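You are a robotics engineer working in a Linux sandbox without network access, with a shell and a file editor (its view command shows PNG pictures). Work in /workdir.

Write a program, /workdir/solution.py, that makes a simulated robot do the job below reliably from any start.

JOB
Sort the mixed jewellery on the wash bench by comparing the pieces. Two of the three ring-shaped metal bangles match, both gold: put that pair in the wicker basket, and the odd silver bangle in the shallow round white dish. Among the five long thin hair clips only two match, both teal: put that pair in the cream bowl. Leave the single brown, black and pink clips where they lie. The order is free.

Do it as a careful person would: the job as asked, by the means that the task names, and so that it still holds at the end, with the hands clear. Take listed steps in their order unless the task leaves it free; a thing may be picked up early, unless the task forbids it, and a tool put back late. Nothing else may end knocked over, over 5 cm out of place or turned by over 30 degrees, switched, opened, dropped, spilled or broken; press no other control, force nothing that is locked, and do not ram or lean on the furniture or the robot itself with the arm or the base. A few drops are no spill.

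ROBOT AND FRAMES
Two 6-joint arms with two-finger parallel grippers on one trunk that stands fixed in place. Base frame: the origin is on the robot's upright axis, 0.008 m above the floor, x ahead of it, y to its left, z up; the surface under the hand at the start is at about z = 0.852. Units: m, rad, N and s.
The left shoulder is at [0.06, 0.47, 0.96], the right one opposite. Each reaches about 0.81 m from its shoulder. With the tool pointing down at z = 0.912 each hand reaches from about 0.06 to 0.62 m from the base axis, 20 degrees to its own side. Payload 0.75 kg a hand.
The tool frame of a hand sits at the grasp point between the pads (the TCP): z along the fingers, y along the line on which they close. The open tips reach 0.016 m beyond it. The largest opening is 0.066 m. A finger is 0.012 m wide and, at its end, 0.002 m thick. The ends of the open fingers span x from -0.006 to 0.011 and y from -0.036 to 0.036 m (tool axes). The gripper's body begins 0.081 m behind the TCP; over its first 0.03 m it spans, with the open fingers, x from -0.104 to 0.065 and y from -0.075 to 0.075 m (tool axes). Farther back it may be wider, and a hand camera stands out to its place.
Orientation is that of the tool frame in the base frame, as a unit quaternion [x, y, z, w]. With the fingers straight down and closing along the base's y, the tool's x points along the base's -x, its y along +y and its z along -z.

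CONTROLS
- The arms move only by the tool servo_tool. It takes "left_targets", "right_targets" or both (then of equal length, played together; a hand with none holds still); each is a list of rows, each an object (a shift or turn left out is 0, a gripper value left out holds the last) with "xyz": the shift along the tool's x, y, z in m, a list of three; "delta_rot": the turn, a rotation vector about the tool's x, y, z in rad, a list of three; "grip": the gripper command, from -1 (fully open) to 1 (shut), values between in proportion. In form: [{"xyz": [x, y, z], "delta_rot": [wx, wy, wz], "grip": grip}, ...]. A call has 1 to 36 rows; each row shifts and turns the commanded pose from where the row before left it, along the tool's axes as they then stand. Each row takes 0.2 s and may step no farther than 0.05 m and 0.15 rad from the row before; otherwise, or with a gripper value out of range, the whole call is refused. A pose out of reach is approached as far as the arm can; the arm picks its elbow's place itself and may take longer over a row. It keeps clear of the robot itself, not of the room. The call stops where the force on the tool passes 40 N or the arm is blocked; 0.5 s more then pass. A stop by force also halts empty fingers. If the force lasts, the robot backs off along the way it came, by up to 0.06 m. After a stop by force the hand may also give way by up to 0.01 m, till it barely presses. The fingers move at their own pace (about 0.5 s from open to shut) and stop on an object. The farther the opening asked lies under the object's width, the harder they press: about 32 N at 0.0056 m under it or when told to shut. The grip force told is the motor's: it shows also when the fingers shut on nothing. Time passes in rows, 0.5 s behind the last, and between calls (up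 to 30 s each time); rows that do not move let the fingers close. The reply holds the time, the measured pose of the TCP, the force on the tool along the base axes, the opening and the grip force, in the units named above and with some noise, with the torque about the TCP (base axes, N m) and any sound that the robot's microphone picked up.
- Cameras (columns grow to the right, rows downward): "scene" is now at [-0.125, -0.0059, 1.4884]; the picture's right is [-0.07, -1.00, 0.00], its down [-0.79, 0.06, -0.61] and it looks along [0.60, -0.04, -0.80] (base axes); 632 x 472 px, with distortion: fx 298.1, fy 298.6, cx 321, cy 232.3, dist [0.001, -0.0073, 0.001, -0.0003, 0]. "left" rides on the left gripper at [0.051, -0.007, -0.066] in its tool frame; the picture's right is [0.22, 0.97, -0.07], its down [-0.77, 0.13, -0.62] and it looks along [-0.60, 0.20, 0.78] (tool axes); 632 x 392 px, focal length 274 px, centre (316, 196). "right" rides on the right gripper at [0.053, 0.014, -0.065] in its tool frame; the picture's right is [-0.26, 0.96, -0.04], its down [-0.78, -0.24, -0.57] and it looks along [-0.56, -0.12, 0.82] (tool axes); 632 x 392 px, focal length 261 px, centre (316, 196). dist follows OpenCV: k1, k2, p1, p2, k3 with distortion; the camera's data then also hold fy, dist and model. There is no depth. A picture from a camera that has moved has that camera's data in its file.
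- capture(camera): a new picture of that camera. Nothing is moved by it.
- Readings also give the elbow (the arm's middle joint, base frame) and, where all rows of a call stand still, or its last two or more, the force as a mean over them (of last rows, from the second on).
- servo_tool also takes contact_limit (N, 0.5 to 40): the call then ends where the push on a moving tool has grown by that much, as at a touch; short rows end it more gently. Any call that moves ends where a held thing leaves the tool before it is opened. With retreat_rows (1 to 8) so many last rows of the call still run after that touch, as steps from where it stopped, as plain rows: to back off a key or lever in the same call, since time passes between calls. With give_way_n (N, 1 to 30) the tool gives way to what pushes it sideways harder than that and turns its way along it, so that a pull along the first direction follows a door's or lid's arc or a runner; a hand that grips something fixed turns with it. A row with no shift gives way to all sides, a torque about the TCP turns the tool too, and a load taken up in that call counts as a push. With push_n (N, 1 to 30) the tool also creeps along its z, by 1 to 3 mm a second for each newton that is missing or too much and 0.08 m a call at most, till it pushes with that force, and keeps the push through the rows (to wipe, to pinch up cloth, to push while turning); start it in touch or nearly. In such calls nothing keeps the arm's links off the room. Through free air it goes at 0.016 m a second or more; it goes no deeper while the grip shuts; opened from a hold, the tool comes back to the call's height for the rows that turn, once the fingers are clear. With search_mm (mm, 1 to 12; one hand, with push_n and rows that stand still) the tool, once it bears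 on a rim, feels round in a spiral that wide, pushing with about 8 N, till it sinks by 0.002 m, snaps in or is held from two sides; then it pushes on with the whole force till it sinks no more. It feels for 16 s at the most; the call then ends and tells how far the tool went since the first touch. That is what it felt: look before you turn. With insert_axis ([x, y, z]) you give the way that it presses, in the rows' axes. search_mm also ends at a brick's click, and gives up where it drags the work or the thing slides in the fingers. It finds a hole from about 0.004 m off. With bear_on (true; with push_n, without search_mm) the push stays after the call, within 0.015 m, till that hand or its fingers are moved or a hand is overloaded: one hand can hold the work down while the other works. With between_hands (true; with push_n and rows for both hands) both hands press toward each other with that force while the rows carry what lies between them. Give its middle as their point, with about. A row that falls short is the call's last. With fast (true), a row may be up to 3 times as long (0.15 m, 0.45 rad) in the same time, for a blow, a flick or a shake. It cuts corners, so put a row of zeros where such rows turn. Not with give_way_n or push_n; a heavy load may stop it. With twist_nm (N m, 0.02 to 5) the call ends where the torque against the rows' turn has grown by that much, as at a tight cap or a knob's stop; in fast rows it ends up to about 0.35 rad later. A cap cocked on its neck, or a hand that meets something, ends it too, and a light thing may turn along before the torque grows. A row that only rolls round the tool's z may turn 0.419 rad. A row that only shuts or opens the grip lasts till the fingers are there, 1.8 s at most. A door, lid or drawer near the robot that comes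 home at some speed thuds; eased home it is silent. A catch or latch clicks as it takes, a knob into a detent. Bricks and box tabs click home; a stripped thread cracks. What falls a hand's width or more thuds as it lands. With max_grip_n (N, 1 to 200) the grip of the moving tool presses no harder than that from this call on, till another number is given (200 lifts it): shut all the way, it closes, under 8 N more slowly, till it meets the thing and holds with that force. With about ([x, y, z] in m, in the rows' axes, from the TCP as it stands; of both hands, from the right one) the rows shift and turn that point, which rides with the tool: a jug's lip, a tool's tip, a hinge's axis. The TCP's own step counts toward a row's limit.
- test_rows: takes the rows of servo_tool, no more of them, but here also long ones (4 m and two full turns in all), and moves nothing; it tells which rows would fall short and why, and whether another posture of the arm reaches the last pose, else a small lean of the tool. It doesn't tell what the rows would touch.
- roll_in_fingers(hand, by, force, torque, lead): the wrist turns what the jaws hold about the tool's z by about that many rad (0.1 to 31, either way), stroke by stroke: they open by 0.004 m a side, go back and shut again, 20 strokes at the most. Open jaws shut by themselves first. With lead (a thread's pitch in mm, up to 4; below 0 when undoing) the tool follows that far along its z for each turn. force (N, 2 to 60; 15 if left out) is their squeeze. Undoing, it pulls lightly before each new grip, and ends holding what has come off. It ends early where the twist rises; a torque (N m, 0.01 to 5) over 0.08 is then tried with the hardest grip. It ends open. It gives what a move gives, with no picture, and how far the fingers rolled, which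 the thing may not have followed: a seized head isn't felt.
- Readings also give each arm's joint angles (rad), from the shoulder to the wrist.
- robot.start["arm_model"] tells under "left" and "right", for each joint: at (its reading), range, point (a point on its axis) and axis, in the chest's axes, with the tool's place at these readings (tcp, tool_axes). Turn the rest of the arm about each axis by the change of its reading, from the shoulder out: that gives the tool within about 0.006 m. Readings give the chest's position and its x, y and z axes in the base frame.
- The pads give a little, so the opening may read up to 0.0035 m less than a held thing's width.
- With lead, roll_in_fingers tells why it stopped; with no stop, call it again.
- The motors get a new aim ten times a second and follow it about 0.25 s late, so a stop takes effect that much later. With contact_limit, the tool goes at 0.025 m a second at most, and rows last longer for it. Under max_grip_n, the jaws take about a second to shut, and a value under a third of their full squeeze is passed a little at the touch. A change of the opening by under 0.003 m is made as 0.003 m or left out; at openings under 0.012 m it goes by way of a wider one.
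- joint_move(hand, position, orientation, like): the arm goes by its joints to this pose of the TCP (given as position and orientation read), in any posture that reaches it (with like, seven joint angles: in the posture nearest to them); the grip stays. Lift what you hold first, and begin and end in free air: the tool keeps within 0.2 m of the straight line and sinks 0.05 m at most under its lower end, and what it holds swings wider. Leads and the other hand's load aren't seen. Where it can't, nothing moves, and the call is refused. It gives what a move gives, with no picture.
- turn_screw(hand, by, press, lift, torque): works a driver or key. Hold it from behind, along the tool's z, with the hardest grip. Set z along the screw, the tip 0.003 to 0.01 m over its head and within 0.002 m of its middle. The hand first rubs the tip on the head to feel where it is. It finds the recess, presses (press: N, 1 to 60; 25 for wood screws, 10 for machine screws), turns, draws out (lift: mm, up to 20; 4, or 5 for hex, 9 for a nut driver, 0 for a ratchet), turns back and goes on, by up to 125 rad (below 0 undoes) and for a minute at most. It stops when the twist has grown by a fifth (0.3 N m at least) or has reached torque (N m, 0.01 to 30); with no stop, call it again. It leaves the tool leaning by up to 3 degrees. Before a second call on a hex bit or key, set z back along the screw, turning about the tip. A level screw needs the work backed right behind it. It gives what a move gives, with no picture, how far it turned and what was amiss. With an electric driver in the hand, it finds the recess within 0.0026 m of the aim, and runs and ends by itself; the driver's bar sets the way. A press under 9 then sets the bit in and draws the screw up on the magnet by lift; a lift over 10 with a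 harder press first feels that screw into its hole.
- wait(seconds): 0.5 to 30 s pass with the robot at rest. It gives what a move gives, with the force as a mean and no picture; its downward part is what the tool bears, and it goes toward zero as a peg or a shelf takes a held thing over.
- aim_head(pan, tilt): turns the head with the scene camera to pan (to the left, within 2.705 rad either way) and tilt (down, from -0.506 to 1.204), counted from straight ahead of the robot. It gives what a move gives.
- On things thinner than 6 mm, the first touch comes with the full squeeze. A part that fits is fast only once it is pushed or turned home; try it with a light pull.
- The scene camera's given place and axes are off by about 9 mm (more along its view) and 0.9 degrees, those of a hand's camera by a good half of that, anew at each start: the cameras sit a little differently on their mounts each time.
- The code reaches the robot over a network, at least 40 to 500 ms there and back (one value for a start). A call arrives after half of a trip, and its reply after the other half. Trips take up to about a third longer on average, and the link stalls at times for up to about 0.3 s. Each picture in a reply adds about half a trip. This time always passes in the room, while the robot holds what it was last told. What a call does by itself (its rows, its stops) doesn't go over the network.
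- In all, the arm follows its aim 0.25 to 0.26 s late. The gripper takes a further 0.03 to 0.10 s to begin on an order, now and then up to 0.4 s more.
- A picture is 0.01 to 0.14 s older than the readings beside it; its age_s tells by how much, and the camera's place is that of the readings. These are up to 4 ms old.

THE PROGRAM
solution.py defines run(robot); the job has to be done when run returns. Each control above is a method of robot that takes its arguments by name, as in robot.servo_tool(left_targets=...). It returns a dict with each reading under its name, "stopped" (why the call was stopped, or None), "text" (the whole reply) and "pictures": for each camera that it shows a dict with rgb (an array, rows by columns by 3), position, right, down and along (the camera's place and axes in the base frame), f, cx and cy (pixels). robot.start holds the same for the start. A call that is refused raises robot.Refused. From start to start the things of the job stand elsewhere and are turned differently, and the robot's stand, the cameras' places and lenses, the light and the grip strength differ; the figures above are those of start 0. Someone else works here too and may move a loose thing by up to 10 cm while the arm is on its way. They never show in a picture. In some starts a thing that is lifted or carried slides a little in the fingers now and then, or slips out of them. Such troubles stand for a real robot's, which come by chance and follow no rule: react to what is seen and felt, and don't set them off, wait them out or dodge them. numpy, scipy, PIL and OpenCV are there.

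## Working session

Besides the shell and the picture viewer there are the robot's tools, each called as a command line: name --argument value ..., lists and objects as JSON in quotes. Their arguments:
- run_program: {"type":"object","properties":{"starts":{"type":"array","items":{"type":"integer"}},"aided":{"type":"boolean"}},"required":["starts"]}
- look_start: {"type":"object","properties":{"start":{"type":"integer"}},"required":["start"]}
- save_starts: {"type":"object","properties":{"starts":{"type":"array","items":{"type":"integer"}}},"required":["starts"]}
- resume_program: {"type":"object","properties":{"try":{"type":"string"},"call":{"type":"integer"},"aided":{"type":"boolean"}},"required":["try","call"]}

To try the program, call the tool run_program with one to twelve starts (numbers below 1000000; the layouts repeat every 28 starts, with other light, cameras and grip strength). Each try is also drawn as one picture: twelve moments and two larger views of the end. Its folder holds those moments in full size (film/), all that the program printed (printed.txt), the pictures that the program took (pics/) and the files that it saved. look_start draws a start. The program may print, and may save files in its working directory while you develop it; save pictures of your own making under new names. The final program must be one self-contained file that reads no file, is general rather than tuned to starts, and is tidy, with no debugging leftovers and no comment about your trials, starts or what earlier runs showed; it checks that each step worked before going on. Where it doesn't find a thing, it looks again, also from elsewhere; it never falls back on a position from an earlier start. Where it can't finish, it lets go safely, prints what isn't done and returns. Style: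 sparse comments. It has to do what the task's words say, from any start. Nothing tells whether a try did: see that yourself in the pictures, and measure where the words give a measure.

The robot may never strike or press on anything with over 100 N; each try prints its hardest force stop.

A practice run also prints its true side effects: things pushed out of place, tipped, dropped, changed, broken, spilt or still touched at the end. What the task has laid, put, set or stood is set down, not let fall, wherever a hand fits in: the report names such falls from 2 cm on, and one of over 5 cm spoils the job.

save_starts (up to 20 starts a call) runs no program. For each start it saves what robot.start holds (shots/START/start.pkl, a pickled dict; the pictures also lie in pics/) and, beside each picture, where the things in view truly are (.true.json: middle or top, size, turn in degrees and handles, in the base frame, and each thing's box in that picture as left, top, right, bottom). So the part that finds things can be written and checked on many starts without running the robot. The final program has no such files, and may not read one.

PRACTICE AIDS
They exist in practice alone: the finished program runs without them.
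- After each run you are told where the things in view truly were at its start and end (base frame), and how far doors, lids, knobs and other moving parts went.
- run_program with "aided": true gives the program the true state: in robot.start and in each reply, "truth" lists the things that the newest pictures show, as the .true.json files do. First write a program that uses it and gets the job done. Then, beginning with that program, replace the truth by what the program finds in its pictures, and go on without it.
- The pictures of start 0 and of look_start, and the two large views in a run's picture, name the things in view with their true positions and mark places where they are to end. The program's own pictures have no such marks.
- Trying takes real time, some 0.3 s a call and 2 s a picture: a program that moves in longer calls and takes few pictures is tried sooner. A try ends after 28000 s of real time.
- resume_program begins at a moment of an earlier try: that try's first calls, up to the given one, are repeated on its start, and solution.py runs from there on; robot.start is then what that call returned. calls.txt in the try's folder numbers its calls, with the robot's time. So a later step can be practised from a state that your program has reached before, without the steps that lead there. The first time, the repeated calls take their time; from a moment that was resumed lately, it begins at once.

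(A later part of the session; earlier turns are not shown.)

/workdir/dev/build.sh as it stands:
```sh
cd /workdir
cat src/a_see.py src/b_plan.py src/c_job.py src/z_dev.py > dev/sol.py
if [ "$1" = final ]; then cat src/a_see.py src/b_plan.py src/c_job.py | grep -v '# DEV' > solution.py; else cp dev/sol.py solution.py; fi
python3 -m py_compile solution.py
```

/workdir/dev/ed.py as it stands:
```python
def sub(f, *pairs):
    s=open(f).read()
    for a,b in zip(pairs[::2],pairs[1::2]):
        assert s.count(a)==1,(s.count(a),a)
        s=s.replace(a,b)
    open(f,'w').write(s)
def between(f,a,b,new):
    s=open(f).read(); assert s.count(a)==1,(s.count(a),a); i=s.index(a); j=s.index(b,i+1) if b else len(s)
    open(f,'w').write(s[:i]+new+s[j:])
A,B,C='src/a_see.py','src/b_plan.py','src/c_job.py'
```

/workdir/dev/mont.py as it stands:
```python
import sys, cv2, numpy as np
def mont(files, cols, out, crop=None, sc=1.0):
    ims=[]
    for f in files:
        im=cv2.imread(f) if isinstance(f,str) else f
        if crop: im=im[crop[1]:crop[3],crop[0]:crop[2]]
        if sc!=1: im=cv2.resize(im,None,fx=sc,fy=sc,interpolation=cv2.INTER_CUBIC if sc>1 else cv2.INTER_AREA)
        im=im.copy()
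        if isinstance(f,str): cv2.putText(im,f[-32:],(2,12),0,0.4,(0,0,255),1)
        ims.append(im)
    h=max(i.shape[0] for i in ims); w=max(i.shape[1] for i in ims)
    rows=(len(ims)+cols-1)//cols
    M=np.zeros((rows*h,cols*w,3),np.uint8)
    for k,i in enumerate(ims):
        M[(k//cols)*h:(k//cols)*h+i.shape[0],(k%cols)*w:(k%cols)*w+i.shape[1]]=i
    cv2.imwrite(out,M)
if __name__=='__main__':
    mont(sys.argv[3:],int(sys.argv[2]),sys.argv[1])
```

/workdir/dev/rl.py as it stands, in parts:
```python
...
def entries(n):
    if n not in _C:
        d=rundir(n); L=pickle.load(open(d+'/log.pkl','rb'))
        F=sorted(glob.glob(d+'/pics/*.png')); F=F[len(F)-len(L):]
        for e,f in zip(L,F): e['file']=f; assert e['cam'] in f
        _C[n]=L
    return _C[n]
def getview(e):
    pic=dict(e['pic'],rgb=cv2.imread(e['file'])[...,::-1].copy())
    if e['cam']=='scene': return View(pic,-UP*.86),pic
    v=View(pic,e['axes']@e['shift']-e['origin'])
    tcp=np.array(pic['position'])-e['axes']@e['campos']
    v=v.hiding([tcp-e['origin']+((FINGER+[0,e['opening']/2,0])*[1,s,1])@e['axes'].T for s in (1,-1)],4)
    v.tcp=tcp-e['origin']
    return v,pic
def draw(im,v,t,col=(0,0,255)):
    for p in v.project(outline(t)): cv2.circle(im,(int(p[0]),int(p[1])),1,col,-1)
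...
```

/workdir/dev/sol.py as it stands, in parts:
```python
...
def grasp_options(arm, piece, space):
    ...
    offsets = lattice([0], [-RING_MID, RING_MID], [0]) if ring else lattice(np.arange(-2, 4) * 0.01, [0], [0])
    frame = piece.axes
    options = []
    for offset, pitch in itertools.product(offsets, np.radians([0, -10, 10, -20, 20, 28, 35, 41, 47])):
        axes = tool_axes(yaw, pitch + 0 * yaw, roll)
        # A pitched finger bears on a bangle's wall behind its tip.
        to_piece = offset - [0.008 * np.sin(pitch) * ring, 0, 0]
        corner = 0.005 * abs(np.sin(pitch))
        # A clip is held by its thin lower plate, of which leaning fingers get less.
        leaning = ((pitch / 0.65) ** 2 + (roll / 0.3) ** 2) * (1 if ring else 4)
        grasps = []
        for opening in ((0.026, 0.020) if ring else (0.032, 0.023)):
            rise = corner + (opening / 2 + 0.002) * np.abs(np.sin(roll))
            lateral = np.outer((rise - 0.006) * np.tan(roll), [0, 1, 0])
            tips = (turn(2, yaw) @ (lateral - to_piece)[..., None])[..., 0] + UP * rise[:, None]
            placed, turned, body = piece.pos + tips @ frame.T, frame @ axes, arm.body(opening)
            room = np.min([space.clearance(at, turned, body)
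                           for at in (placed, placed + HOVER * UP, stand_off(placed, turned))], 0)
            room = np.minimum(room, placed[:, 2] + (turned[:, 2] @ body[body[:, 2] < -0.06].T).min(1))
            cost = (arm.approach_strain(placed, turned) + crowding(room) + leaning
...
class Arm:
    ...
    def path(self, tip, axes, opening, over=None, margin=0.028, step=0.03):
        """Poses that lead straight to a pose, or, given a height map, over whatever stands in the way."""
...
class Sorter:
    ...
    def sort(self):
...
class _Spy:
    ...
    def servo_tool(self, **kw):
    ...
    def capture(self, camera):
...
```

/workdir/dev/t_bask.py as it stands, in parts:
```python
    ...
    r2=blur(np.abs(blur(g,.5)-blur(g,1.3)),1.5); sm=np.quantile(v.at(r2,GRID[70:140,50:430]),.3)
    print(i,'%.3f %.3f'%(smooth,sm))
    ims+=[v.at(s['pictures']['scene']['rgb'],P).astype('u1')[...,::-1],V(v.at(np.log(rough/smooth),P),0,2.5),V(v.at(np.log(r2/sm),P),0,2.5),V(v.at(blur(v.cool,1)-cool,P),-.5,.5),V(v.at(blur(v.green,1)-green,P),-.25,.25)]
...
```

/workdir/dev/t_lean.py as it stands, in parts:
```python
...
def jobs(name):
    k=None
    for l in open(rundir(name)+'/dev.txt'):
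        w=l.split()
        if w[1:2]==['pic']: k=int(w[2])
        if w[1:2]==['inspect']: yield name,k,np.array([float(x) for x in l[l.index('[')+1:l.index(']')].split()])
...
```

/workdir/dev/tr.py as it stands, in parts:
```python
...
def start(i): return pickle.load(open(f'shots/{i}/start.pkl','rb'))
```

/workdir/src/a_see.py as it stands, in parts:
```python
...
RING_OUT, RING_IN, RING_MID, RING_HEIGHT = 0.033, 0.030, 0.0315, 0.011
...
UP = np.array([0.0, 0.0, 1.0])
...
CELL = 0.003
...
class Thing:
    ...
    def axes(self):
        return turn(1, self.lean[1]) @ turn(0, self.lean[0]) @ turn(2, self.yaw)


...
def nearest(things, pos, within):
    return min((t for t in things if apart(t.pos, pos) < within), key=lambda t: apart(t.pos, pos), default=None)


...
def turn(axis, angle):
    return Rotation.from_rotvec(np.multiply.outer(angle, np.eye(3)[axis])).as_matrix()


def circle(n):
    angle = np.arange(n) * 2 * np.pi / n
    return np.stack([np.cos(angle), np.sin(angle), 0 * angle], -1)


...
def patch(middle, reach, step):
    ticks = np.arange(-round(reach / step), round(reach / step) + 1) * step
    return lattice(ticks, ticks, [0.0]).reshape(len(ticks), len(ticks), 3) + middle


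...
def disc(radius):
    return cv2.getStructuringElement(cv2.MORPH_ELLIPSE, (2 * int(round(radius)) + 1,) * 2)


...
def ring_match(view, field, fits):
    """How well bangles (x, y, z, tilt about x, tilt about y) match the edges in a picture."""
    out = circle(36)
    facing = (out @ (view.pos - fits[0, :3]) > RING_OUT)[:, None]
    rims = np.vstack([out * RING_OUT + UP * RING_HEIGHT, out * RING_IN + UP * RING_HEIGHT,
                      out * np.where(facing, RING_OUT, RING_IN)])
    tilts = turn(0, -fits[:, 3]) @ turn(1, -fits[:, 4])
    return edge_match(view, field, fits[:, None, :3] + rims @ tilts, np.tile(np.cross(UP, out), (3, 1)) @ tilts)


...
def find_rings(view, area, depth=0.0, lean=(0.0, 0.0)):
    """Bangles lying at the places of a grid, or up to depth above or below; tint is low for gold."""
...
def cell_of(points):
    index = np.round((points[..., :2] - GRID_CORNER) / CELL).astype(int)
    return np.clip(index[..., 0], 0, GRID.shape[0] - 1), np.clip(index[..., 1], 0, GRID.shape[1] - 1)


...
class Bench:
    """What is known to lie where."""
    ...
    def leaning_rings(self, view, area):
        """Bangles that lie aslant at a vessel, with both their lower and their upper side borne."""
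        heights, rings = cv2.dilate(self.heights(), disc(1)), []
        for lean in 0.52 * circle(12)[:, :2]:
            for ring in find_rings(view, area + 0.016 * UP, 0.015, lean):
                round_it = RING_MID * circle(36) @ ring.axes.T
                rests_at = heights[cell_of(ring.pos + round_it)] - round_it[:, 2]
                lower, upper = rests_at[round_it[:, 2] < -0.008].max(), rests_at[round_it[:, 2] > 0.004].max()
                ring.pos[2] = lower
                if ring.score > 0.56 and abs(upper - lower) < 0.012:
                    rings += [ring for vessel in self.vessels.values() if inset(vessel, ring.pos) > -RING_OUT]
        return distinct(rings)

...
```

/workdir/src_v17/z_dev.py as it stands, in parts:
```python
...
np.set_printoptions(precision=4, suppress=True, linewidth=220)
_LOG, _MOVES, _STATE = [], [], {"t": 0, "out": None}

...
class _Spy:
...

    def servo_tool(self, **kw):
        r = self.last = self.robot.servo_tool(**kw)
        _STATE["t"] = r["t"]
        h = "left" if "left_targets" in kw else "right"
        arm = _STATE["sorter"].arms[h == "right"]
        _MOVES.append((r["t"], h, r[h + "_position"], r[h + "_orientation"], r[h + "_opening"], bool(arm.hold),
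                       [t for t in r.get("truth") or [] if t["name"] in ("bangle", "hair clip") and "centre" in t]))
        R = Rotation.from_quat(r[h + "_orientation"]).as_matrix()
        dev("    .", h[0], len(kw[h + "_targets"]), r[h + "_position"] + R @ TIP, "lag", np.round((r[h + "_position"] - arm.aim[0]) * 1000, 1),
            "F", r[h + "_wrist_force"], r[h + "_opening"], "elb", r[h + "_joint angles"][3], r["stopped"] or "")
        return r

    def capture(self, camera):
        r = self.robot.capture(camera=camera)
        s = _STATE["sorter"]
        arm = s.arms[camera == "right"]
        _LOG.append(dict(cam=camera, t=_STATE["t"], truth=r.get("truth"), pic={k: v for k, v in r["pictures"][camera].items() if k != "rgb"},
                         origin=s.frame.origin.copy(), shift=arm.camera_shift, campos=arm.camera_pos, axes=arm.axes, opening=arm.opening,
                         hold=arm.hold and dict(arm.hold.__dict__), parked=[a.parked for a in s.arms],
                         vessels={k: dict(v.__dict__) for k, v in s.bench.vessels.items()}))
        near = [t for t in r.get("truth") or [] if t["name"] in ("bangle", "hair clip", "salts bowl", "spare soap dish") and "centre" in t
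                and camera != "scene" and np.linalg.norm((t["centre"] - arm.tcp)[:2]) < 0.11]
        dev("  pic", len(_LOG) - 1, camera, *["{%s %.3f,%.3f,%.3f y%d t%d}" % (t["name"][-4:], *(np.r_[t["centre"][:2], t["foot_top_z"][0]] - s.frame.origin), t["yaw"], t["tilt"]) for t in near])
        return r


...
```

View /workdir/dev/m0.png

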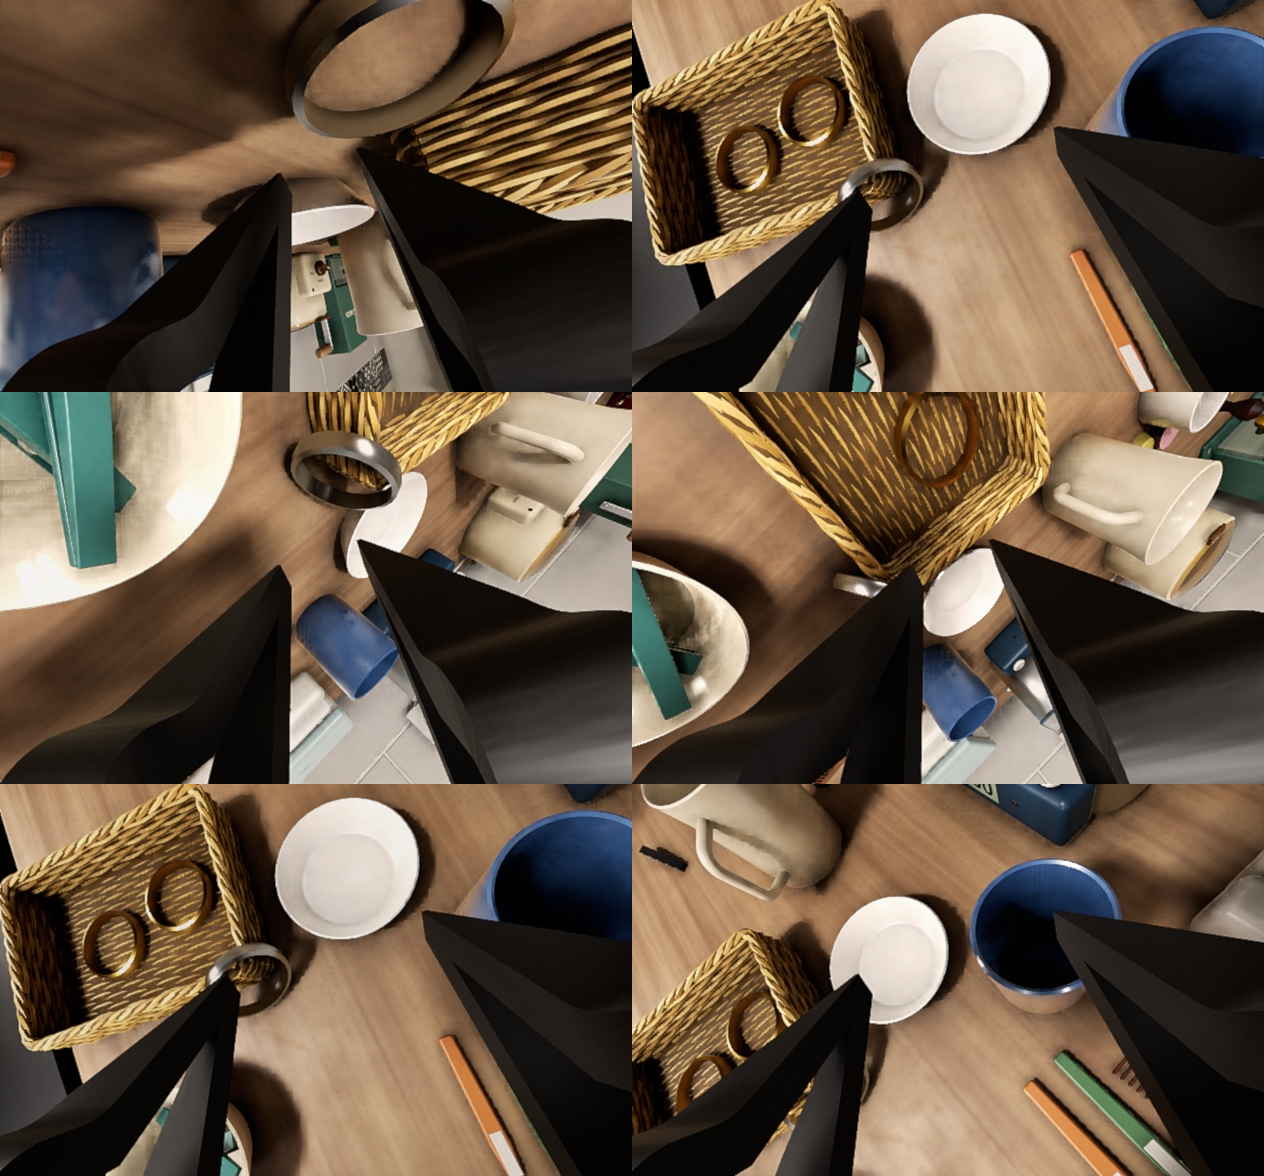

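```bash
cd /workdir && grep -l LOST runs/0[12][0-9]*/dev.txt runs/03*/dev.txt | tr '\n' ' '; echo; ls -d runs/01* runs/02* runs/03* | wc -l; grep -h "slipped" runs/0[123]*/printed.txt | sort | uniq -c; sed -n 266,278p runs/031_start200/calls.txt | cut -c1-200; grep survey runs/031_start200/dev.txt | sed -n 5,7p
```

```text
runs/010_start17/dev.txt runs/010_start8/dev.txt runs/011_start11/dev.txt runs/011_start17/dev.txt runs/017_start11/dev.txt runs/017_start17/dev.txt runs/018_start27/dev.txt runs/019_start38/dev.txt runs/019_start47/dev.txt runs/022_start43/dev.txt runs/026_start101/dev.txt runs/026_start44/dev.txt runs/026_start47/dev.txt runs/028_start90/dev.txt runs/031_start200/dev.txt 
115
      3 The silver bangle slipped out of the fingers.
     22 The teal clip slipped out of the fingers.
266 314.1 s capture
267 319.7 s servo_tool
268 319.9 s capture
269 327.9 s servo_tool
270 328.1 s capture
271 338.9 s servo_tool
272 342.4 s servo_tool
273 342.5 s capture
274 350.5 s servo_tool
275 350.6 s capture
276 360.4 s servo_tool
277 363.3 s servo_tool
278 363.4 s capture
 215.6 survey <bowl 0.371,-0.146,0.000 y0 k1.01 s0.92 t-0.14> <dish 0.587,0.001,0.000 y0 k0.98 s0.97 t-0.08> <basket 0.396,0.055,-0.000 y-8 k1.05 s0.74 t0.00> <silver 0.528,-0.139,0.000 y0 k1.00 s0.85 t-0.08>
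 228.2 survey <bowl 0.371,-0.146,0.000 y0 k1.02 s0.93 t-0.14> <dish 0.587,0.001,0.000 y0 k0.98 s0.97 t-0.08> <basket 0.396,0.055,-0.000 y-8 k1.05 s0.71 t0.00> <silver 0.483,-0.089,0.000 y0 k1.00 s0.76 t0.04>
 266.3 survey <bowl 0.371,-0.146,0.000 y0 k1.01 s0.92 t-0.14> <dish 0.587,0.001,0.000 y0 k0.98 s0.97 t-0.08> <basket 0.396,0.055,-0.000 y-8 k1.05 s0.71 t0.00>
```

```bash
cd /workdir && awk '$2>254 && $2<267' runs/031_start200/calls.txt; grep -l "silver bangle slipped" runs/*/printed.txt; cp solution.py dev/keep_sol.py
cat > solution.py <<'E'
import numpy as np
from scipy.spatial.transform import Rotation
def run(robot):
    r = robot.start
    R = Rotation.from_quat(r["right_orientation"]).as_matrix()
    def show(r):
        c = robot.capture(camera="right"); s = robot.capture(camera="scene")
        print(r["right_position"], r["right_opening"], [(t["name"][:6], t["centre"], t.get("tilt"), t.get("size")) for t in s["truth"] if "centre" in t and (t["name"]=="guest basket" or t["name"]=="bangle" and t["centre"][1]<-0.02)])
    show(r)
    for k in range(7):
        r = robot.servo_tool(right_targets=[{"xyz": (np.array([0,0,0.015])@R).tolist()}])
        show(r)
E
```

```text
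242 254.6 s servo_tool
243 255.7 s servo_tool
244 256.9 s servo_tool
245 258.2 s servo_tool
246 258.5 s capture
247 261.5 s servo_tool
248 263.4 s servo_tool
249 266.3 s servo_tool
250 266.4 s capture
runs/008_start1/printed.txt
runs/018_start27/printed.txt
runs/022_start43/printed.txt
runs/031_start200/printed.txt
```

resume_program --try "031_start200" --call 244 --aided true

```text
start 200: the program ran to its end; ended at 267 s after 23 calls; force stops 0; side effects: bangle silver is still touched; picture: runs/032_start200/film.png
truly, at the start (base frame, m): bangle middle [0.431, 0.2, 0.87], turned 80.0 degrees; guest basket top [0.38, 0.046, 0.87], turned -10.0 degrees; bangle middle [0.326, 0.241, 0.87], turned -45.0 degrees; hair clip middle [0.445, -0.354, 0.866], turned -55.0 degrees; salts bowl top [0.366, -0.155, 0.869], turned 74.0 degrees; hair clip middle [0.338, -0.295, 0.866], turned 139.0 degrees; bangle middle [0.508, -0.15, 0.87], turned 36.0 degrees; spare soap dish top [0.569, -0.01, 0.869], turned -78.0 degrees; hair clip middle [0.323, -0.349, 0.866], turned 30.0 degrees; hair clip middle [0.441, 0.372, 0.866], turned -71.0 degrees; hair clip middle [0.259, -0.181, 0.866], turned 90.0 degrees; guest basket middle [0.38, 0.046, 0.89], turned -10.0 degrees; salts bowl middle [0.366, -0.155, 0.89], turned 74.0 degrees; hair clip jaw middle [0.259, -0.184, 0.873], turned to -0.0 degrees (shut 0.0, open 19.0); hair clip jaw middle [0.34, -0.297, 0.873], turned to -0.0 degrees (shut 0.0, open 19.0); hair clip jaw middle [0.321, -0.351, 0.873], turned to -0.0 degrees (shut 0.0, open 19.0)
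truly, at the end (base frame, m): bangle middle [0.428, 0.055, 0.876], turned 114.0 degrees; guest basket top [0.38, 0.046, 0.87], turned -10.0 degrees; bangle middle [0.345, 0.051, 0.876], turned -82.0 degrees; hair clip middle [0.372, -0.148, 0.897], turned -43.0 degrees; salts bowl top [0.357, -0.156, 0.869], turned 77.0 degrees; bangle middle [0.463, -0.095, 0.952], turned 35.0 degrees; spare soap dish top [0.569, -0.01, 0.869], turned -78.0 degrees; hair clip middle [0.323, -0.349, 0.866], turned 30.0 degrees; hair clip middle [0.441, 0.372, 0.866], turned -71.0 degrees; hair clip middle [0.259, -0.181, 0.866], turned 90.0 degrees; hair clip jaw middle [0.37, -0.143, 0.902], turned to -0.0 degrees (shut 0.0, open 19.0); spare soap dish middle [0.569, -0.01, 0.877], turned -78.0 degrees; hair clip jaw middle [0.359, -0.157, 0.896], turned to -0.0 degrees (shut 0.0, open 19.0); salts bowl middle [0.357, -0.156, 0.89], turned 77.0 degrees; toothbrush beaker middle [0.647, -0.107, 0.91], turned -92.0 degrees; toothbrush middle [0.572, -0.251, 0.872], turned -92.0 degrees
truly, parts that move: hair clip jaw turns from 0 (shut) to 19 (open) degrees: -0 at the start, -0 to -0 on the way, -0 at the end; hair clip jaw turns from 0 (shut) to 19 (open) degrees: -0 at the start, -0 to -0 on the way, -0 at the end; hair clip jaw turns from 0 (shut) to 19 (open) degrees: -0 at the start, -0 to -0 on the way, -0 at the end; hair clip jaw turns from 0 (shut) to 19 (open) degrees: -0 at the start, -0 to -0 on the way, -0 at the end; hair clip jaw turns from 0 (shut) to 19 (open) degrees: -0 at the start, -0 to -0 on the way, -0 at the end; soap blanks drawer slides from 0 (shut) to 328 (open) mm: 0 at the start, 0 to 0 on the way, 0 at the end; hair clip jaw turns from 0 (shut) to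 19 (open) degrees: -0 at the start, -0 to -0 on the way, -0 at the end; hair clip jaw turns from 0 (shut) to 19 (open) degrees: -0 at the start, -0 to -0 on the way, -0 at the end
[0.4915, -0.1016, 0.8791] 0.0068 [('bangle', [0.468, -0.094, 0.87], 0, [0.07, 0.07, 0.012])]
[0.4893, -0.1037, 0.8792] 0.0068 [('bangle', [0.465, -0.096, 0.871], 2, [0.07, 0.07, 0.012])]
[0.4863, -0.1051, 0.8833] 0.0068 [('bangle', [0.462, -0.097, 0.876], 3, [0.07, 0.07, 0.012])]
[0.4872, -0.1051, 0.8982] 0.0065 [('bangle', [0.462, -0.097, 0.891], 3, [0.07, 0.07, 0.012])]
[0.4881, -0.1048, 0.913] 0.0065 [('bangle', [0.463, -0.096, 0.906], 3, [0.07, 0.07, 0.012])]
[0.4883, -0.1047, 0.9285] 0.0065 [('bangle', [0.463, -0.096, 0.921], 3, [0.07, 0.07, 0.012])]
[0.4887, -0.1045, 0.9434] 0.0065 [('bangle', [0.463, -0.095, 0.937], 3, [0.07, 0.07, 0.012])]
[0.4892, -0.1046, 0.9585] 0.0065 [('bangle', [0.463, -0.095, 0.952], 3, [0.07, 0.07, 0.012])]
```

```bash
cd /workdir && cp dev/keep_sol.py solution.py && cat dev/rl.py; ls dev/*.py | tr '\n' ' '
```

```text
import sys,glob,pickle,json; sys.path[:0]=['dev']
from mont import *
from sol import *; import sol
def rundir(n): return glob.glob('runs/%03d_start%s'%(int(str(n).split(':')[0]),(str(n).split(':')+['*'])[1]))[0]
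_C={}
def entries(n):
    if n not in _C:
        d=rundir(n); L=pickle.load(open(d+'/log.pkl','rb'))
        F=sorted(glob.glob(d+'/pics/*.png')); F=F[len(F)-len(L):]
        for e,f in zip(L,F): e['file']=f; assert e['cam'] in f
        _C[n]=L
    return _C[n]
def getview(e):
    pic=dict(e['pic'],rgb=cv2.imread(e['file'])[...,::-1].copy())
    if e['cam']=='scene': return View(pic,-UP*.86),pic
    v=View(pic,e['axes']@e['shift']-e['origin'])
    tcp=np.array(pic['position'])-e['axes']@e['campos']
    v=v.hiding([tcp-e['origin']+((FINGER+[0,e['opening']/2,0])*[1,s,1])@e['axes'].T for s in (1,-1)],4)
    v.tcp=tcp-e['origin']
    return v,pic
def draw(im,v,t,col=(0,0,255)):
    for p in v.project(outline(t)): cv2.circle(im,(int(p[0]),int(p[1])),1,col,-1)
if __name__=='__main__':
    L=entries(sys.argv[1]); ims=[]
    for k in sys.argv[2:]:
        im=cv2.imread(L[int(k)]['file']); cv2.putText(im,k,(4,22),0,.8,(0,0,255),2); ims.append(im)
    mont(ims,2 if len(ims)<5 else 3,'dev/m0.png',sc=1 if len(ims)<5 else .8)
dev/brief.py dev/ed.py dev/ends.py dev/exp1.py dev/exp2.py dev/exp_grip.py dev/exp_grip2.py dev/exp_grip3.py dev/exp_grip4.py dev/exp_grip5.py dev/feat.py dev/fing.py dev/forces.py dev/forces2.py dev/grip_view.py dev/keep_sol.py dev/mont.py dev/ov.py dev/rl.py dev/sol.py dev/sol_old.py dev/t_all.py dev/t_area.py dev/t_bask.py dev/t_bask2.py dev/t_bench.py dev/t_bf.py dev/t_bk.py dev/t_c.py dev/t_c2.py dev/t_cal.py dev/t_depth.py dev/t_dim.py dev/t_dim2.py dev/t_edge.py dev/t_fp.py dev/t_h.py dev/t_held.py dev/t_hm.py dev/t_hm2.py dev/t_lag.py dev/t_lean.py dev/t_mask.py dev/t_mv.py dev/t_ncc.py dev/t_off.py dev/t_ph.py dev/t_plan.py dev/t_press.py dev/t_rim.py dev/t_rim2.py dev/t_rim3.py dev/t_rim4.py dev/t_rim5.py dev/t_ring.py dev/t_scene.py dev/t_stage.py dev/t_sv.py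 dev/t_tilt.py dev/t_tint.py dev/t_wedge.py dev/t_x.py dev/tr.py dev/zstat.py 
```

```bash
cd /workdir && cat dev/t_lean.py; python3 - <<'E'
import sys
sys.path.insert(0,'dev')
from ed import *
sub(A,'''    out = circle(36)
    facing = (out @ (view.pos - fits[0, :3]) > RING_OUT)[:, None]
    rims = np.vstack([out * RING_OUT + UP * RING_HEIGHT, out * RING_IN + UP * RING_HEIGHT,
                      out * np.where(facing, RING_OUT, RING_IN)])
    tilts = turn(0, -fits[:, 3]) @ turn(1, -fits[:, 4])
''','''    out, tilts = circle(36), turn(0, -fits[:, 3]) @ turn(1, -fits[:, 4])
    eye = tilts[0] @ (view.pos - fits[0, :3])
    near, far = UP * RING_HEIGHT * (eye[2] > 0), UP * RING_HEIGHT * (eye[2] <= 0)
    rims = np.vstack([out * RING_OUT + near, out * RING_IN + near,
                      out * np.where(out @ eye > RING_OUT, RING_OUT, RING_IN)[:, None] + far])
''')
E
sh dev/build.sh; cat > dev/t_steep.py <<'E'
import sys,time; sys.path[:0]=['dev']
from rl import *
L=entries(sys.argv[1])
ims=[]
for k in map(int,sys.argv[4:]):
    e=L[k]; v,pic=getview(e)
    b=Bench(); b.vessels={n:Thing(**{a:x for a,x in d.items() if a in Thing.__dataclass_fields__}) for n,d in e['vessels'].items()}
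    heights=cv2.dilate(b.heights(),disc(1))
    area=patch(np.array([float(sys.argv[2]),float(sys.argv[3]),0]),0.06,CELL)
    out=[]; t=time.time()
    for m in (0.52,0.95):
        for lean in m*circle(12)[:,:2]:
            for ring in find_rings(view=v,area=area+RING_MID*np.sin(m)*UP,depth=0.015,lean=lean):
                round_it = RING_MID * circle(36) @ ring.axes.T
                rests_at = heights[cell_of(ring.pos + round_it)] - round_it[:, 2]
                lower, upper = rests_at[round_it[:, 2] < -0.008].max(), rests_at[round_it[:, 2] > 0.004].max()
                out.append((ring.score,ring,lower,upper))
    out.sort(key=lambda o:-o[0])
    print(k,e['origin'],round(time.time()-t,1))
    for s,r,lo,up in out[:5]: print('  %.2f'%s,r.pos,np.degrees(r.lean).round(),'%.3f %.3f'%(lo,up), r.pos+e['origin']+r.axes[:,2]*.006)
    im=cv2.imread(e['file']); 
    if out: draw(im,v,out[0][1])
    for ve in b.vessels.values(): draw(im,v,ve,(255,0,0))
    ims.append(im)
mont(ims,2,'dev/m0.png',sc=1)
E
python3 dev/t_steep.py 31:200 0.474 -0.04 43 44 47 48
```

```text
from rl import *
import time,re
from multiprocessing import Pool
def jobs(name):
    k=None
    for l in open(rundir(name)+'/dev.txt'):
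        w=l.split()
        if w[1:2]==['pic']: k=int(w[2])
        if w[1:2]==['inspect']: yield name,k,np.array([float(x) for x in l[l.index('[')+1:l.index(']')].split()])
def check(j):
    name,k,spot=j; cv2.setNumThreads(1)
    e=entries(name)[k]; v=getview(e)[0]; t0=time.time()
    flat=[r for r in find_rings(v,patch(spot,.13,CELL),.015) if r.score>.5]
    t1=time.time()
    b=Bench(); b.vessels={k:Thing(**v) for k,v in e['vessels'].items()}
    rings=[r for r in b.leaning_rings(v,patch(spot,.13,CELL)) if not nearest([f for f in flat if f.score>.62],r.pos,.04)]
    if not rings: return name,k
    T=['%.3f,%.3f t%d'%(*(t['centre']-e['origin'])[:2],t['tilt']) for t in e['truth'] if t['name']=='bangle' and 'centre' in t]
    f=lambda r:'<%.3f,%.3f,%.3f l%d,%d s%.2f t%.2f>'%(*r.pos,*np.degrees(r.lean),r.score,r.tint)
    return name,k,T,'F',*map(f,flat),'L',*[f(r) for r in rings if r.score>.45],'%.1f %.1f'%(t1-t0,time.time()-t1)
if __name__=='__main__':
    for r in Pool(2).map(check,[j for n in sys.argv[1:] for j in jobs(n)]): print(*r)
43 [-0.0225 -0.012   0.8646] 6.4
  0.73 [ 0.4831 -0.0515  0.0183] [-26.  16.] 0.068 -0.004 [ 0.4621 -0.0609  0.8881]
  0.70 [ 0.4787 -0.0442  0.0075] [51. 27.] 0.026 0.041 [ 0.4579 -0.0608  0.8755]
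  0.65 [ 0.4771 -0.0434  0.0044] [26. 15.] 0.016 0.047 [ 0.456  -0.058   0.8742]
  0.65 [0.4522 0.0452 0.0012] [14. 28.] 0.022 0.002 [0.4324 0.0318 0.8709]
  0.64 [0.4535 0.0435 0.0046] [ 2. 29.] 0.021 0.002 [0.4339 0.0314 0.8744]
44 [-0.0192 -0.011   0.8646] 6.7
  0.76 [0.4824 0.0447 0.0163] [ 4. 51.] 0.077 0.000 [0.4678 0.0333 0.8847]
  0.73 [0.4623 0.0195 0.0385] [ 4. 51.] 0.030 0.000 [0.4478 0.0081 0.9068]
  0.65 [ 0.4827 -0.036   0.0199] [53. 33.] 0.079 0.044 [ 0.4654 -0.0518  0.8876]
  0.62 [0.4869 0.0469 0.0123] [-11.  32.] 0.070 0.027 [0.4709 0.037  0.8819]
  0.60 [0.4783 0.0388 0.0084] [ 1. 34.] 0.070 0.000 [0.4625 0.0277 0.878 ]
47 [-0.0225 -0.012   0.8646] 6.2
  0.72 [ 0.4812 -0.0481  0.0153] [47. 27.] 0.025 0.038 [ 0.4605 -0.0644  0.8835]
  0.71 [ 0.4833 -0.0519  0.0207] [-26.  15.] 0.068 -0.005 [ 0.4623 -0.0613  0.8905]
  0.67 [ 0.476  -0.0428  0.0025] [27. 16.] 0.016 0.047 [ 0.455  -0.0574  0.8722]
  0.67 [0.4518 0.0459 0.0017] [14. 27.] 0.022 0.002 [0.432  0.0325 0.8715]
  0.66 [0.456  0.0414 0.0088] [ 2. 28.] 0.021 0.002 [0.4364 0.0293 0.8787]
48 [-0.0192 -0.011   0.8646] 7.0
  0.76 [0.4854 0.0453 0.0131] [ 5. 50.] 0.077 0.000 [0.4708 0.0337 0.8815]
  0.72 [0.457  0.016  0.0444] [ 4. 51.] 0.030 0.000 [0.4424 0.0046 0.9128]
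  0.67 [ 0.4822 -0.0363  0.0199] [53. 33.] 0.079 0.044 [ 0.4649 -0.0521  0.8876]
  0.62 [0.4838 0.046  0.0023] [ 0. 33.] 0.070 0.000 [0.4679 0.035  0.8719]
  0.58 [0.4651 0.0238 0.0118] [24. 13.] 0.064 0.001 [0.4471 0.0103 0.8817]
```

```bash
cd /workdir && python3 - <<'E'
import sys
sys.path.insert(0,'dev')
from ed import *
sub(A,'''        for lean in 0.52 * circle(12)[:, :2]:
            for ring in find_rings(view, area + 0.016 * UP, 0.015, lean):
                round_it = RING_MID * circle(36) @ ring.axes.T
                rests_at = heights[cell_of(ring.pos + round_it)] - round_it[:, 2]
                lower, upper = rests_at[round_it[:, 2] < -0.008].max(), rests_at[round_it[:, 2] > 0.004].max()
                ring.pos[2] = lower
                if ring.score > 0.56 and abs(upper - lower) < 0.012:
''','''        for slope, way in itertools.product((0.52, 0.95), circle(12)[:, :2]):
            for ring in find_rings(view, area + RING_MID * np.sin(slope) * UP, 0.015, slope * way):
                round_it = RING_MID * circle(36) @ ring.axes.T
                rests_at = heights[cell_of(ring.pos + round_it)] - round_it[:, 2]
                rise = round_it[:, 2] / round_it[:, 2].max()
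                lower, upper = rests_at[rise < -0.9 * slope].max(), rests_at[rise > 0.25].max()
                ring.pos[2] = lower
                if ring.score > 0.56 and -0.012 < upper - lower < 0.023 * slope:
''')
sub(B,'''        # A clip is held by its thin lower plate, of which leaning fingers get less.
        leaning = ((pitch / 0.65) ** 2 + (roll / 0.3) ** 2) * (1 if ring else 4)
''','''        # A clip is held by its thin lower plate, of which leaning fingers get less.
        aslant = np.maximum(np.abs(roll), np.abs(np.arcsin((frame @ axes)[:, 2, 1])))
        leaning = ((pitch / 0.65) ** 2 + (aslant / 0.3) ** 2) * (1 if ring else 4)
''')
E
sh dev/build.sh; cat > dev/t_lean2.py <<'E'
from rl import *
import time,re
from multiprocessing import Pool
from t_lean import jobs
def check(j):
    name,k,spot=j; cv2.setNumThreads(1)
    e=entries(name)[k]; v=getview(e)[0]; t0=time.time()
    flat=[r for r in find_rings(v,patch(spot,.13,CELL),.015) if r.score>.62]
    t1=time.time()
    b=Bench(); b.vessels={k:Thing(**v) for k,v in e['vessels'].items()}
    rings=[r for r in b.leaning_rings(v,patch(spot,.13,CELL)) if not nearest(flat,r.pos,.04)]
    T=['%.3f,%.3f t%d'%(*(t['centre']-e['origin'])[:2],t['tilt']) for t in e['truth'] or [] if t['name']=='bangle' and 'centre' in t]
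    f=lambda r:'<%.3f,%.3f,%.3f l%d,%d s%.2f t%.2f>'%(*r.pos,*np.degrees(r.lean),r.score,r.tint)
    return name,k,T,'F',*map(f,flat),'L',*[f(r) for r in rings if r.score>.45],'%.1f %.1f'%(t1-t0,time.time()-t1)
if __name__=='__main__':
    N=int(sys.argv[1])
    for r in Pool(2).map(check,[j for n in sys.argv[2:] for j in list(jobs(n))[:N]]): print(*r)
E
cd /workdir && timeout 550 python3 dev/t_lean2.py 14 31:200
```

```text
31:200 43 [] F <0.439,0.061,-0.014 l0,0 s0.76 t-0.01> L <0.480,-0.047,0.025 l46,26 s0.71 t0.10> <0.469,0.027,0.055 l46,26 s0.56 t0.05> 0.4 10.7
31:200 47 [] F <0.442,0.058,-0.011 l0,0 s0.78 t-0.12> L <0.481,-0.048,0.025 l46,26 s0.72 t0.08> <0.502,0.044,0.037 l-24,-53 s0.57 t-0.17> 0.4 10.2
31:200 51 [] F <0.445,0.057,-0.010 l0,0 s0.78 t-0.17> L <0.479,-0.044,0.026 l50,26 s0.69 t0.08> 0.4 10.1
31:200 52 [] F L 0.4 9.7
31:200 53 [] F <0.445,0.066,-0.001 l0,0 s0.79 t0.03> <0.360,0.060,-0.007 l0,0 s0.75 t-0.30> L <0.281,0.127,0.027 l-1,-57 s0.86 t0.03> <0.503,0.028,0.027 l5,59 s0.76 t0.09> <0.280,0.055,0.025 l1,-52 s0.76 t-0.00> <0.498,-0.006,0.026 l0,56 s0.73 t0.01> 0.4 9.4
31:200 54 [] F <0.444,0.067,-0.005 l0,0 s0.79 t-0.10> L <0.378,-0.016,0.026 l56,-1 s0.87 t0.09> <0.428,-0.035,0.026 l52,21 s0.59 t-0.13> 0.4 9.7
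31:200 55 [] F L 0.4 9.3
31:200 56 [] F L 0.4 8.8
31:200 57 [] F L 0.3 7.6
31:200 58 [] F L 0.4 8.8
31:200 59 [] F L <0.386,-0.153,0.032 l-45,34 s0.75 t-0.08> 0.4 9.3
31:200 60 [] F L 0.3 9.3
31:200 61 [] F L <0.390,0.130,0.033 l58,-2 s0.80 t-0.16> <0.416,0.132,0.033 l58,-4 s0.73 t-0.04> 0.4 8.1
31:200 62 [] F <0.635,0.359,-0.000 l0,0 s0.66 t0.01> L 0.4 9.6
```

```bash
cd /workdir && python3 - <<'E'
import sys
sys.path.insert(0,'dev')
from ed import *
sub(A,'''                ring.pos[2] = lower
                if ring.score > 0.56 and -0.012 < upper - lower < 0.023 * slope:
''','''                # Seen edge on, a bangle can't be told from a piece of rim.
                openness = ring.axes[:, 2] @ (view.pos - ring.pos) / np.linalg.norm(view.pos - ring.pos)
                ring.pos[2] = lower
                if ring.score > 0.56 and openness > 0.6 and -0.012 < upper - lower < 0.023 * slope:
''')
E
sh dev/build.sh; sed -i "s/r.score,r.tint)\$/r.score,r.tint)+'o%.2f'%(r.axes[:,2]@(v.pos-r.pos)\/np.linalg.norm(v.pos-r.pos))/" dev/t_lean2.py;  timeout 570 python3 dev/t_lean2.py 14 31:200; grep -c inspect runs/*/dev.txt | grep -v ':0' | tr '\n' ' '
```

```text
31:200 43 [] F <0.439,0.061,-0.014 l0,0 s0.76 t-0.01>o0.78 L <0.480,-0.047,0.025 l46,26 s0.71 t0.10>o0.82 <0.469,0.027,0.055 l46,26 s0.56 t0.05>o0.96 0.4 10.2
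31:200 47 [] F <0.442,0.058,-0.011 l0,0 s0.78 t-0.12>o0.78 L <0.481,-0.048,0.025 l46,26 s0.72 t0.08>o0.82 0.4 10.1
31:200 51 [] F <0.445,0.057,-0.010 l0,0 s0.78 t-0.17>o0.78 L <0.479,-0.044,0.026 l50,26 s0.69 t0.08>o0.79 0.4 10.1
31:200 52 [] F L 0.4 9.7
31:200 53 [] F <0.445,0.066,-0.001 l0,0 s0.79 t0.03>o0.98 <0.360,0.060,-0.007 l0,0 s0.75 t-0.30>o0.98 L 0.4 9.5
31:200 54 [] F <0.444,0.067,-0.005 l0,0 s0.79 t-0.10>o0.95 L 0.4 9.6
31:200 55 [] F L 0.4 9.1
31:200 56 [] F L 0.4 8.6
31:200 57 [] F L 0.3 7.5
31:200 58 [] F L 0.3 8.6
31:200 59 [] F L 0.4 9.0
31:200 60 [] F L 0.3 9.2
31:200 61 [] F L 0.3 7.8
31:200 62 [] F <0.635,0.359,-0.000 l0,0 s0.66 t0.01>o0.81 L 0.4 9.5
runs/010_start17/dev.txt:14 runs/010_start7/dev.txt:1 runs/011_start10/dev.txt:3 runs/011_start17/dev.txt:14 runs/017_start13/dev.txt:1 runs/018_start26/dev.txt:3 runs/019_start34/dev.txt:1 runs/019_start38/dev.txt:2 runs/019_start43/dev.txt:2 runs/019_start47/dev.txt:1 runs/022_start43/dev.txt:15 runs/022_start62/dev.txt:1 runs/024_start43/dev.txt:3 runs/026_start44/dev.txt:1 runs/026_start71/dev.txt:2 runs/028_start106/dev.txt:1 runs/028_start94/dev.txt:2 runs/029_start95/dev.txt:1 runs/031_start200/dev.txt:56 
```

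```bash
cd /workdir && sed -i "s/+'o%.2f'%(/+'h%d'%is_hollow(v,r)+'o%.2f'%(/" dev/t_lean2.py;  timeout 570 python3 dev/t_lean2.py 3 22:43 24:43 28:94 26:71 19:43 19:34 29:95 28:106 22:62 18:26; cd dev; python3 - <<'E'
import os,sys; os.chdir('..'); sys.path[:0]=['dev']
from t_lean2 import *
print(*check([j for j in jobs('31:200') if j[1]==62][0]))
E
```

```text
22:43 33 ['0.368,0.122 t0', '0.453,0.116 t0', '0.563,0.052 t29'] F L <0.562,0.057,0.016 l12,-28 s0.65 t0.06>h1o0.68 0.4 9.6
22:43 44 ['0.368,0.122 t0', '0.453,0.116 t0', '0.563,0.052 t29'] F L <0.562,0.056,0.016 l12,-28 s0.66 t0.05>h1o0.68 0.4 9.6
22:43 45 ['0.371,0.122 t0', '0.456,0.116 t0', '0.566,0.052 t29'] F L 0.4 10.4
24:43 3 ['0.352,0.122 t0', '0.437,0.116 t0', '0.547,0.052 t29'] F <0.439,0.121,-0.004 l0,0 s0.73 t-0.07>h1o0.99 <0.353,0.134,-0.010 l0,0 s0.63 t-0.42>h1o0.97 <0.543,0.052,0.001 l0,0 s0.62 t0.35>h0o0.85 L 0.4 9.6
24:43 15 ['0.352,0.122 t0', '0.437,0.116 t0', '0.614,0.062 t0'] F L 0.3 8.6
24:43 16 ['0.352,0.122 t0', '0.437,0.116 t0', '0.614,0.062 t0'] F L 0.4 8.9
28:94 39 ['0.340,0.086 t0', '0.416,0.111 t0', '0.587,0.093 t0'] F L 0.4 8.6
28:94 40 ['0.338,0.086 t0', '0.414,0.111 t0', '0.585,0.093 t0'] F L 0.4 8.0
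26:71 55 ['0.338,0.115 t0', '0.425,0.090 t0', '0.598,0.062 t0'] F L 0.4 8.9
26:71 56 ['0.338,0.115 t0', '0.425,0.090 t0', '0.598,0.062 t0'] F L 0.3 9.0
19:43 36 ['0.383,0.122 t0', '0.484,0.107 t0', '0.621,0.066 t0'] F L 0.3 8.9
19:43 37 ['0.385,0.121 t0', '0.486,0.106 t0', '0.623,0.065 t0'] F L 0.3 8.6
19:34 44 ['0.414,0.073 t0', '0.337,0.078 t0', '0.572,0.082 t0'] F L 0.4 9.2
29:95 58 ['0.441,0.057 t0', '0.360,0.054 t0', '0.577,0.084 t0'] F <0.587,0.085,-0.011 l0,0 s0.89 t-0.06>h1o0.97 <0.448,0.061,-0.014 l0,0 s0.77 t-0.70>h1o0.91 L 0.4 9.3
28:106 38 ['0.494,0.058 t0', '0.405,0.047 t0', '0.548,-0.122 t0'] F <0.545,-0.112,-0.006 l0,0 s0.89 t0.05>h1o0.96 L 0.3 9.5
22:62 41 ['0.338,0.077 t0', '0.404,0.097 t0', '0.568,0.092 t0'] F L 0.4 9.1
18:26 41 ['0.493,0.199 t0', '0.408,0.191 t0', '0.563,0.003 t0'] F <0.566,0.009,0.014 l0,0 s0.75 t0.28>h1o0.77 L 0.4 9.9
18:26 45 ['0.493,0.199 t0', '0.408,0.191 t0', '0.563,0.003 t0'] F <0.566,0.010,0.015 l0,0 s0.76 t0.27>h1o0.77 L 0.5 10.2
18:26 48 ['0.493,0.199 t0', '0.408,0.191 t0', '0.563,0.003 t0'] F <0.566,0.010,0.015 l0,0 s0.77 t0.28>h1o0.77 L 0.4 9.8
31:200 62 [] F <0.635,0.359,-0.000 l0,0 s0.66 t0.01>h1o0.81 L 0.4 9.4
```

resume_program --try "031_start200" --call 249 --aided true

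```text
start 200: the program ran to its end; ended at 360 s after 68 calls; force stops 0; side effects: none; picture: runs/033_start200/film.png
truly, at the start (base frame, m): bangle middle [0.431, 0.2, 0.87], turned 80.0 degrees; guest basket top [0.38, 0.046, 0.87], turned -10.0 degrees; bangle middle [0.326, 0.241, 0.87], turned -45.0 degrees; hair clip middle [0.445, -0.354, 0.866], turned -55.0 degrees; salts bowl top [0.366, -0.155, 0.869], turned 74.0 degrees; hair clip middle [0.338, -0.295, 0.866], turned 139.0 degrees; bangle middle [0.508, -0.15, 0.87], turned 36.0 degrees; spare soap dish top [0.569, -0.01, 0.869], turned -78.0 degrees; hair clip middle [0.323, -0.349, 0.866], turned 30.0 degrees; hair clip middle [0.441, 0.372, 0.866], turned -71.0 degrees; hair clip middle [0.259, -0.181, 0.866], turned 90.0 degrees; guest basket middle [0.38, 0.046, 0.89], turned -10.0 degrees; salts bowl middle [0.366, -0.155, 0.89], turned 74.0 degrees; hair clip jaw middle [0.259, -0.184, 0.873], turned to -0.0 degrees (shut 0.0, open 19.0); hair clip jaw middle [0.34, -0.297, 0.873], turned to -0.0 degrees (shut 0.0, open 19.0); hair clip jaw middle [0.321, -0.351, 0.873], turned to -0.0 degrees (shut 0.0, open 19.0)
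truly, at the end (base frame, m): bangle middle [0.428, 0.056, 0.876], turned 114.0 degrees; guest basket top [0.38, 0.047, 0.87], turned -9.0 degrees; bangle middle [0.345, 0.052, 0.876], turned -81.0 degrees; hair clip middle [0.372, -0.148, 0.897], turned -43.0 degrees; salts bowl top [0.357, -0.156, 0.869], turned 77.0 degrees; hair clip middle [0.356, -0.16, 0.889], turned 179.0 degrees; bangle middle [0.565, -0.012, 0.875], turned -15.0 degrees; spare soap dish top [0.569, -0.011, 0.869], turned -79.0 degrees; hair clip middle [0.323, -0.349, 0.866], turned 30.0 degrees; hair clip middle [0.441, 0.372, 0.866], turned -71.0 degrees; hair clip middle [0.259, -0.181, 0.866], turned 90.0 degrees; hair clip jaw middle [0.321, -0.351, 0.873], turned to -0.0 degrees (shut 0.0, open 19.0); hair clip jaw middle [0.44, 0.374, 0.873], turned to -0.0 degrees (shut 0.0, open 19.0); pot lid middle [0.523, -0.368, 0.908], turned -92.0 degrees; hand lotion pump middle [0.572, -0.528, 1.031], slid to -0.0 (shut 0.0, open 0.013); hair clip jaw middle [0.259, -0.184, 0.873], turned to -0.0 degrees (shut 0.0, open 19.0)
truly, parts that move: hair clip jaw turns from 0 (shut) to 19 (open) degrees: -0 at the start, -0 to -0 on the way, -0 at the end; hair clip jaw turns from 0 (shut) to 19 (open) degrees: -0 at the start, -0 to -0 on the way, -0 at the end; hair clip jaw turns from 0 (shut) to 19 (open) degrees: -0 at the start, -0 to -0 on the way, -0 at the end; hair clip jaw turns from 0 (shut) to 19 (open) degrees: -0 at the start, -0 to -0 on the way, -0 at the end; hair clip jaw turns from 0 (shut) to 19 (open) degrees: -0 at the start, -0 to -0 on the way, -0 at the end; hand lotion pump slides from 0 (shut) to 13 (open) mm: -0 at the start, -0 to -0 on the way, -0 at the end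; hair clip jaw turns from 0 (shut) to 19 (open) degrees: -0 at the start, -0 to -0 on the way, -0 at the end; hair clip jaw turns from 0 (shut) to 19 (open) degrees: -0 at the start, -0 to -0 on the way, -0 at the end
All five pieces are sorted.
```

```bash
cd /workdir && python3 dev/brief.py 33:200 | cut -c1-200; cp -r src src_v18; python3 - <<'E'
import sys
sys.path.insert(0,'dev')
from ed import *
sub('src/z_dev.py','''    def servo_tool(self, **kw):
        r = self.last = self.robot.servo_tool(**kw)
        _STATE["t"] = r["t"]
        h = "left" if "left_targets" in kw else "right"
        arm = _STATE["sorter"].arms[h == "right"]
''','''    def servo_tool(self, **kw):
        h = "left" if "left_targets" in kw else "right"
        arm = _STATE["sorter"].arms[h == "right"]
        rows = kw[h + "_targets"]
        r = None
        if _DROP and arm.hold and len(rows) >= 8 and not hasattr(arm.hold, "counted"):
            arm.hold.counted = True
            if "rng" not in _STATE:
                _STATE["rng"] = np.random.default_rng(int(abs(self.start["right_position"][0]) * 1e4))
                _STATE["drops"] = {"gold": _STATE["rng"].integers(3), "teal": _STATE["rng"].integers(2), "silver": 0}
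            _STATE["drops"][arm.hold.kind] -= 1
            if _STATE["drops"][arm.hold.kind] == -1:
                j = int(_STATE["rng"].integers(2, len(rows) + 1))
                part = rows[:j - 1] + [dict(rows[j - 1], grip=0.2)]
                self.robot.servo_tool(**{h + "_targets": part})
                r = dict(self.robot.servo_tool(**{h + "_targets": [{"grip": 1.0}]}), stopped="practice drop")
        r = self.last = r or self.robot.servo_tool(**kw)
        _STATE["t"] = r["t"]
''','''_LOG, _MOVES,''','''_DROP = True
_LOG, _MOVES,''','''hold=arm.hold and dict(arm.hold.__dict__)''','''hold=arm.hold and dict(kind=arm.hold.kind, pitch=arm.hold.pitch, offset=arm.hold.offset)''')
E
sh dev/build.sh
```

```text
== runs/033_start200
271 silver 0.508,-0.089 r p41 r0 c5.59 .79
278 silver 0.508,-0.089 r p35 r0 c4.84 .81 .76 T0,1,2 shut7 rel3.7 rim4,-8,6(0.79) set1,0,-2 .66 I2 I2 I0
```

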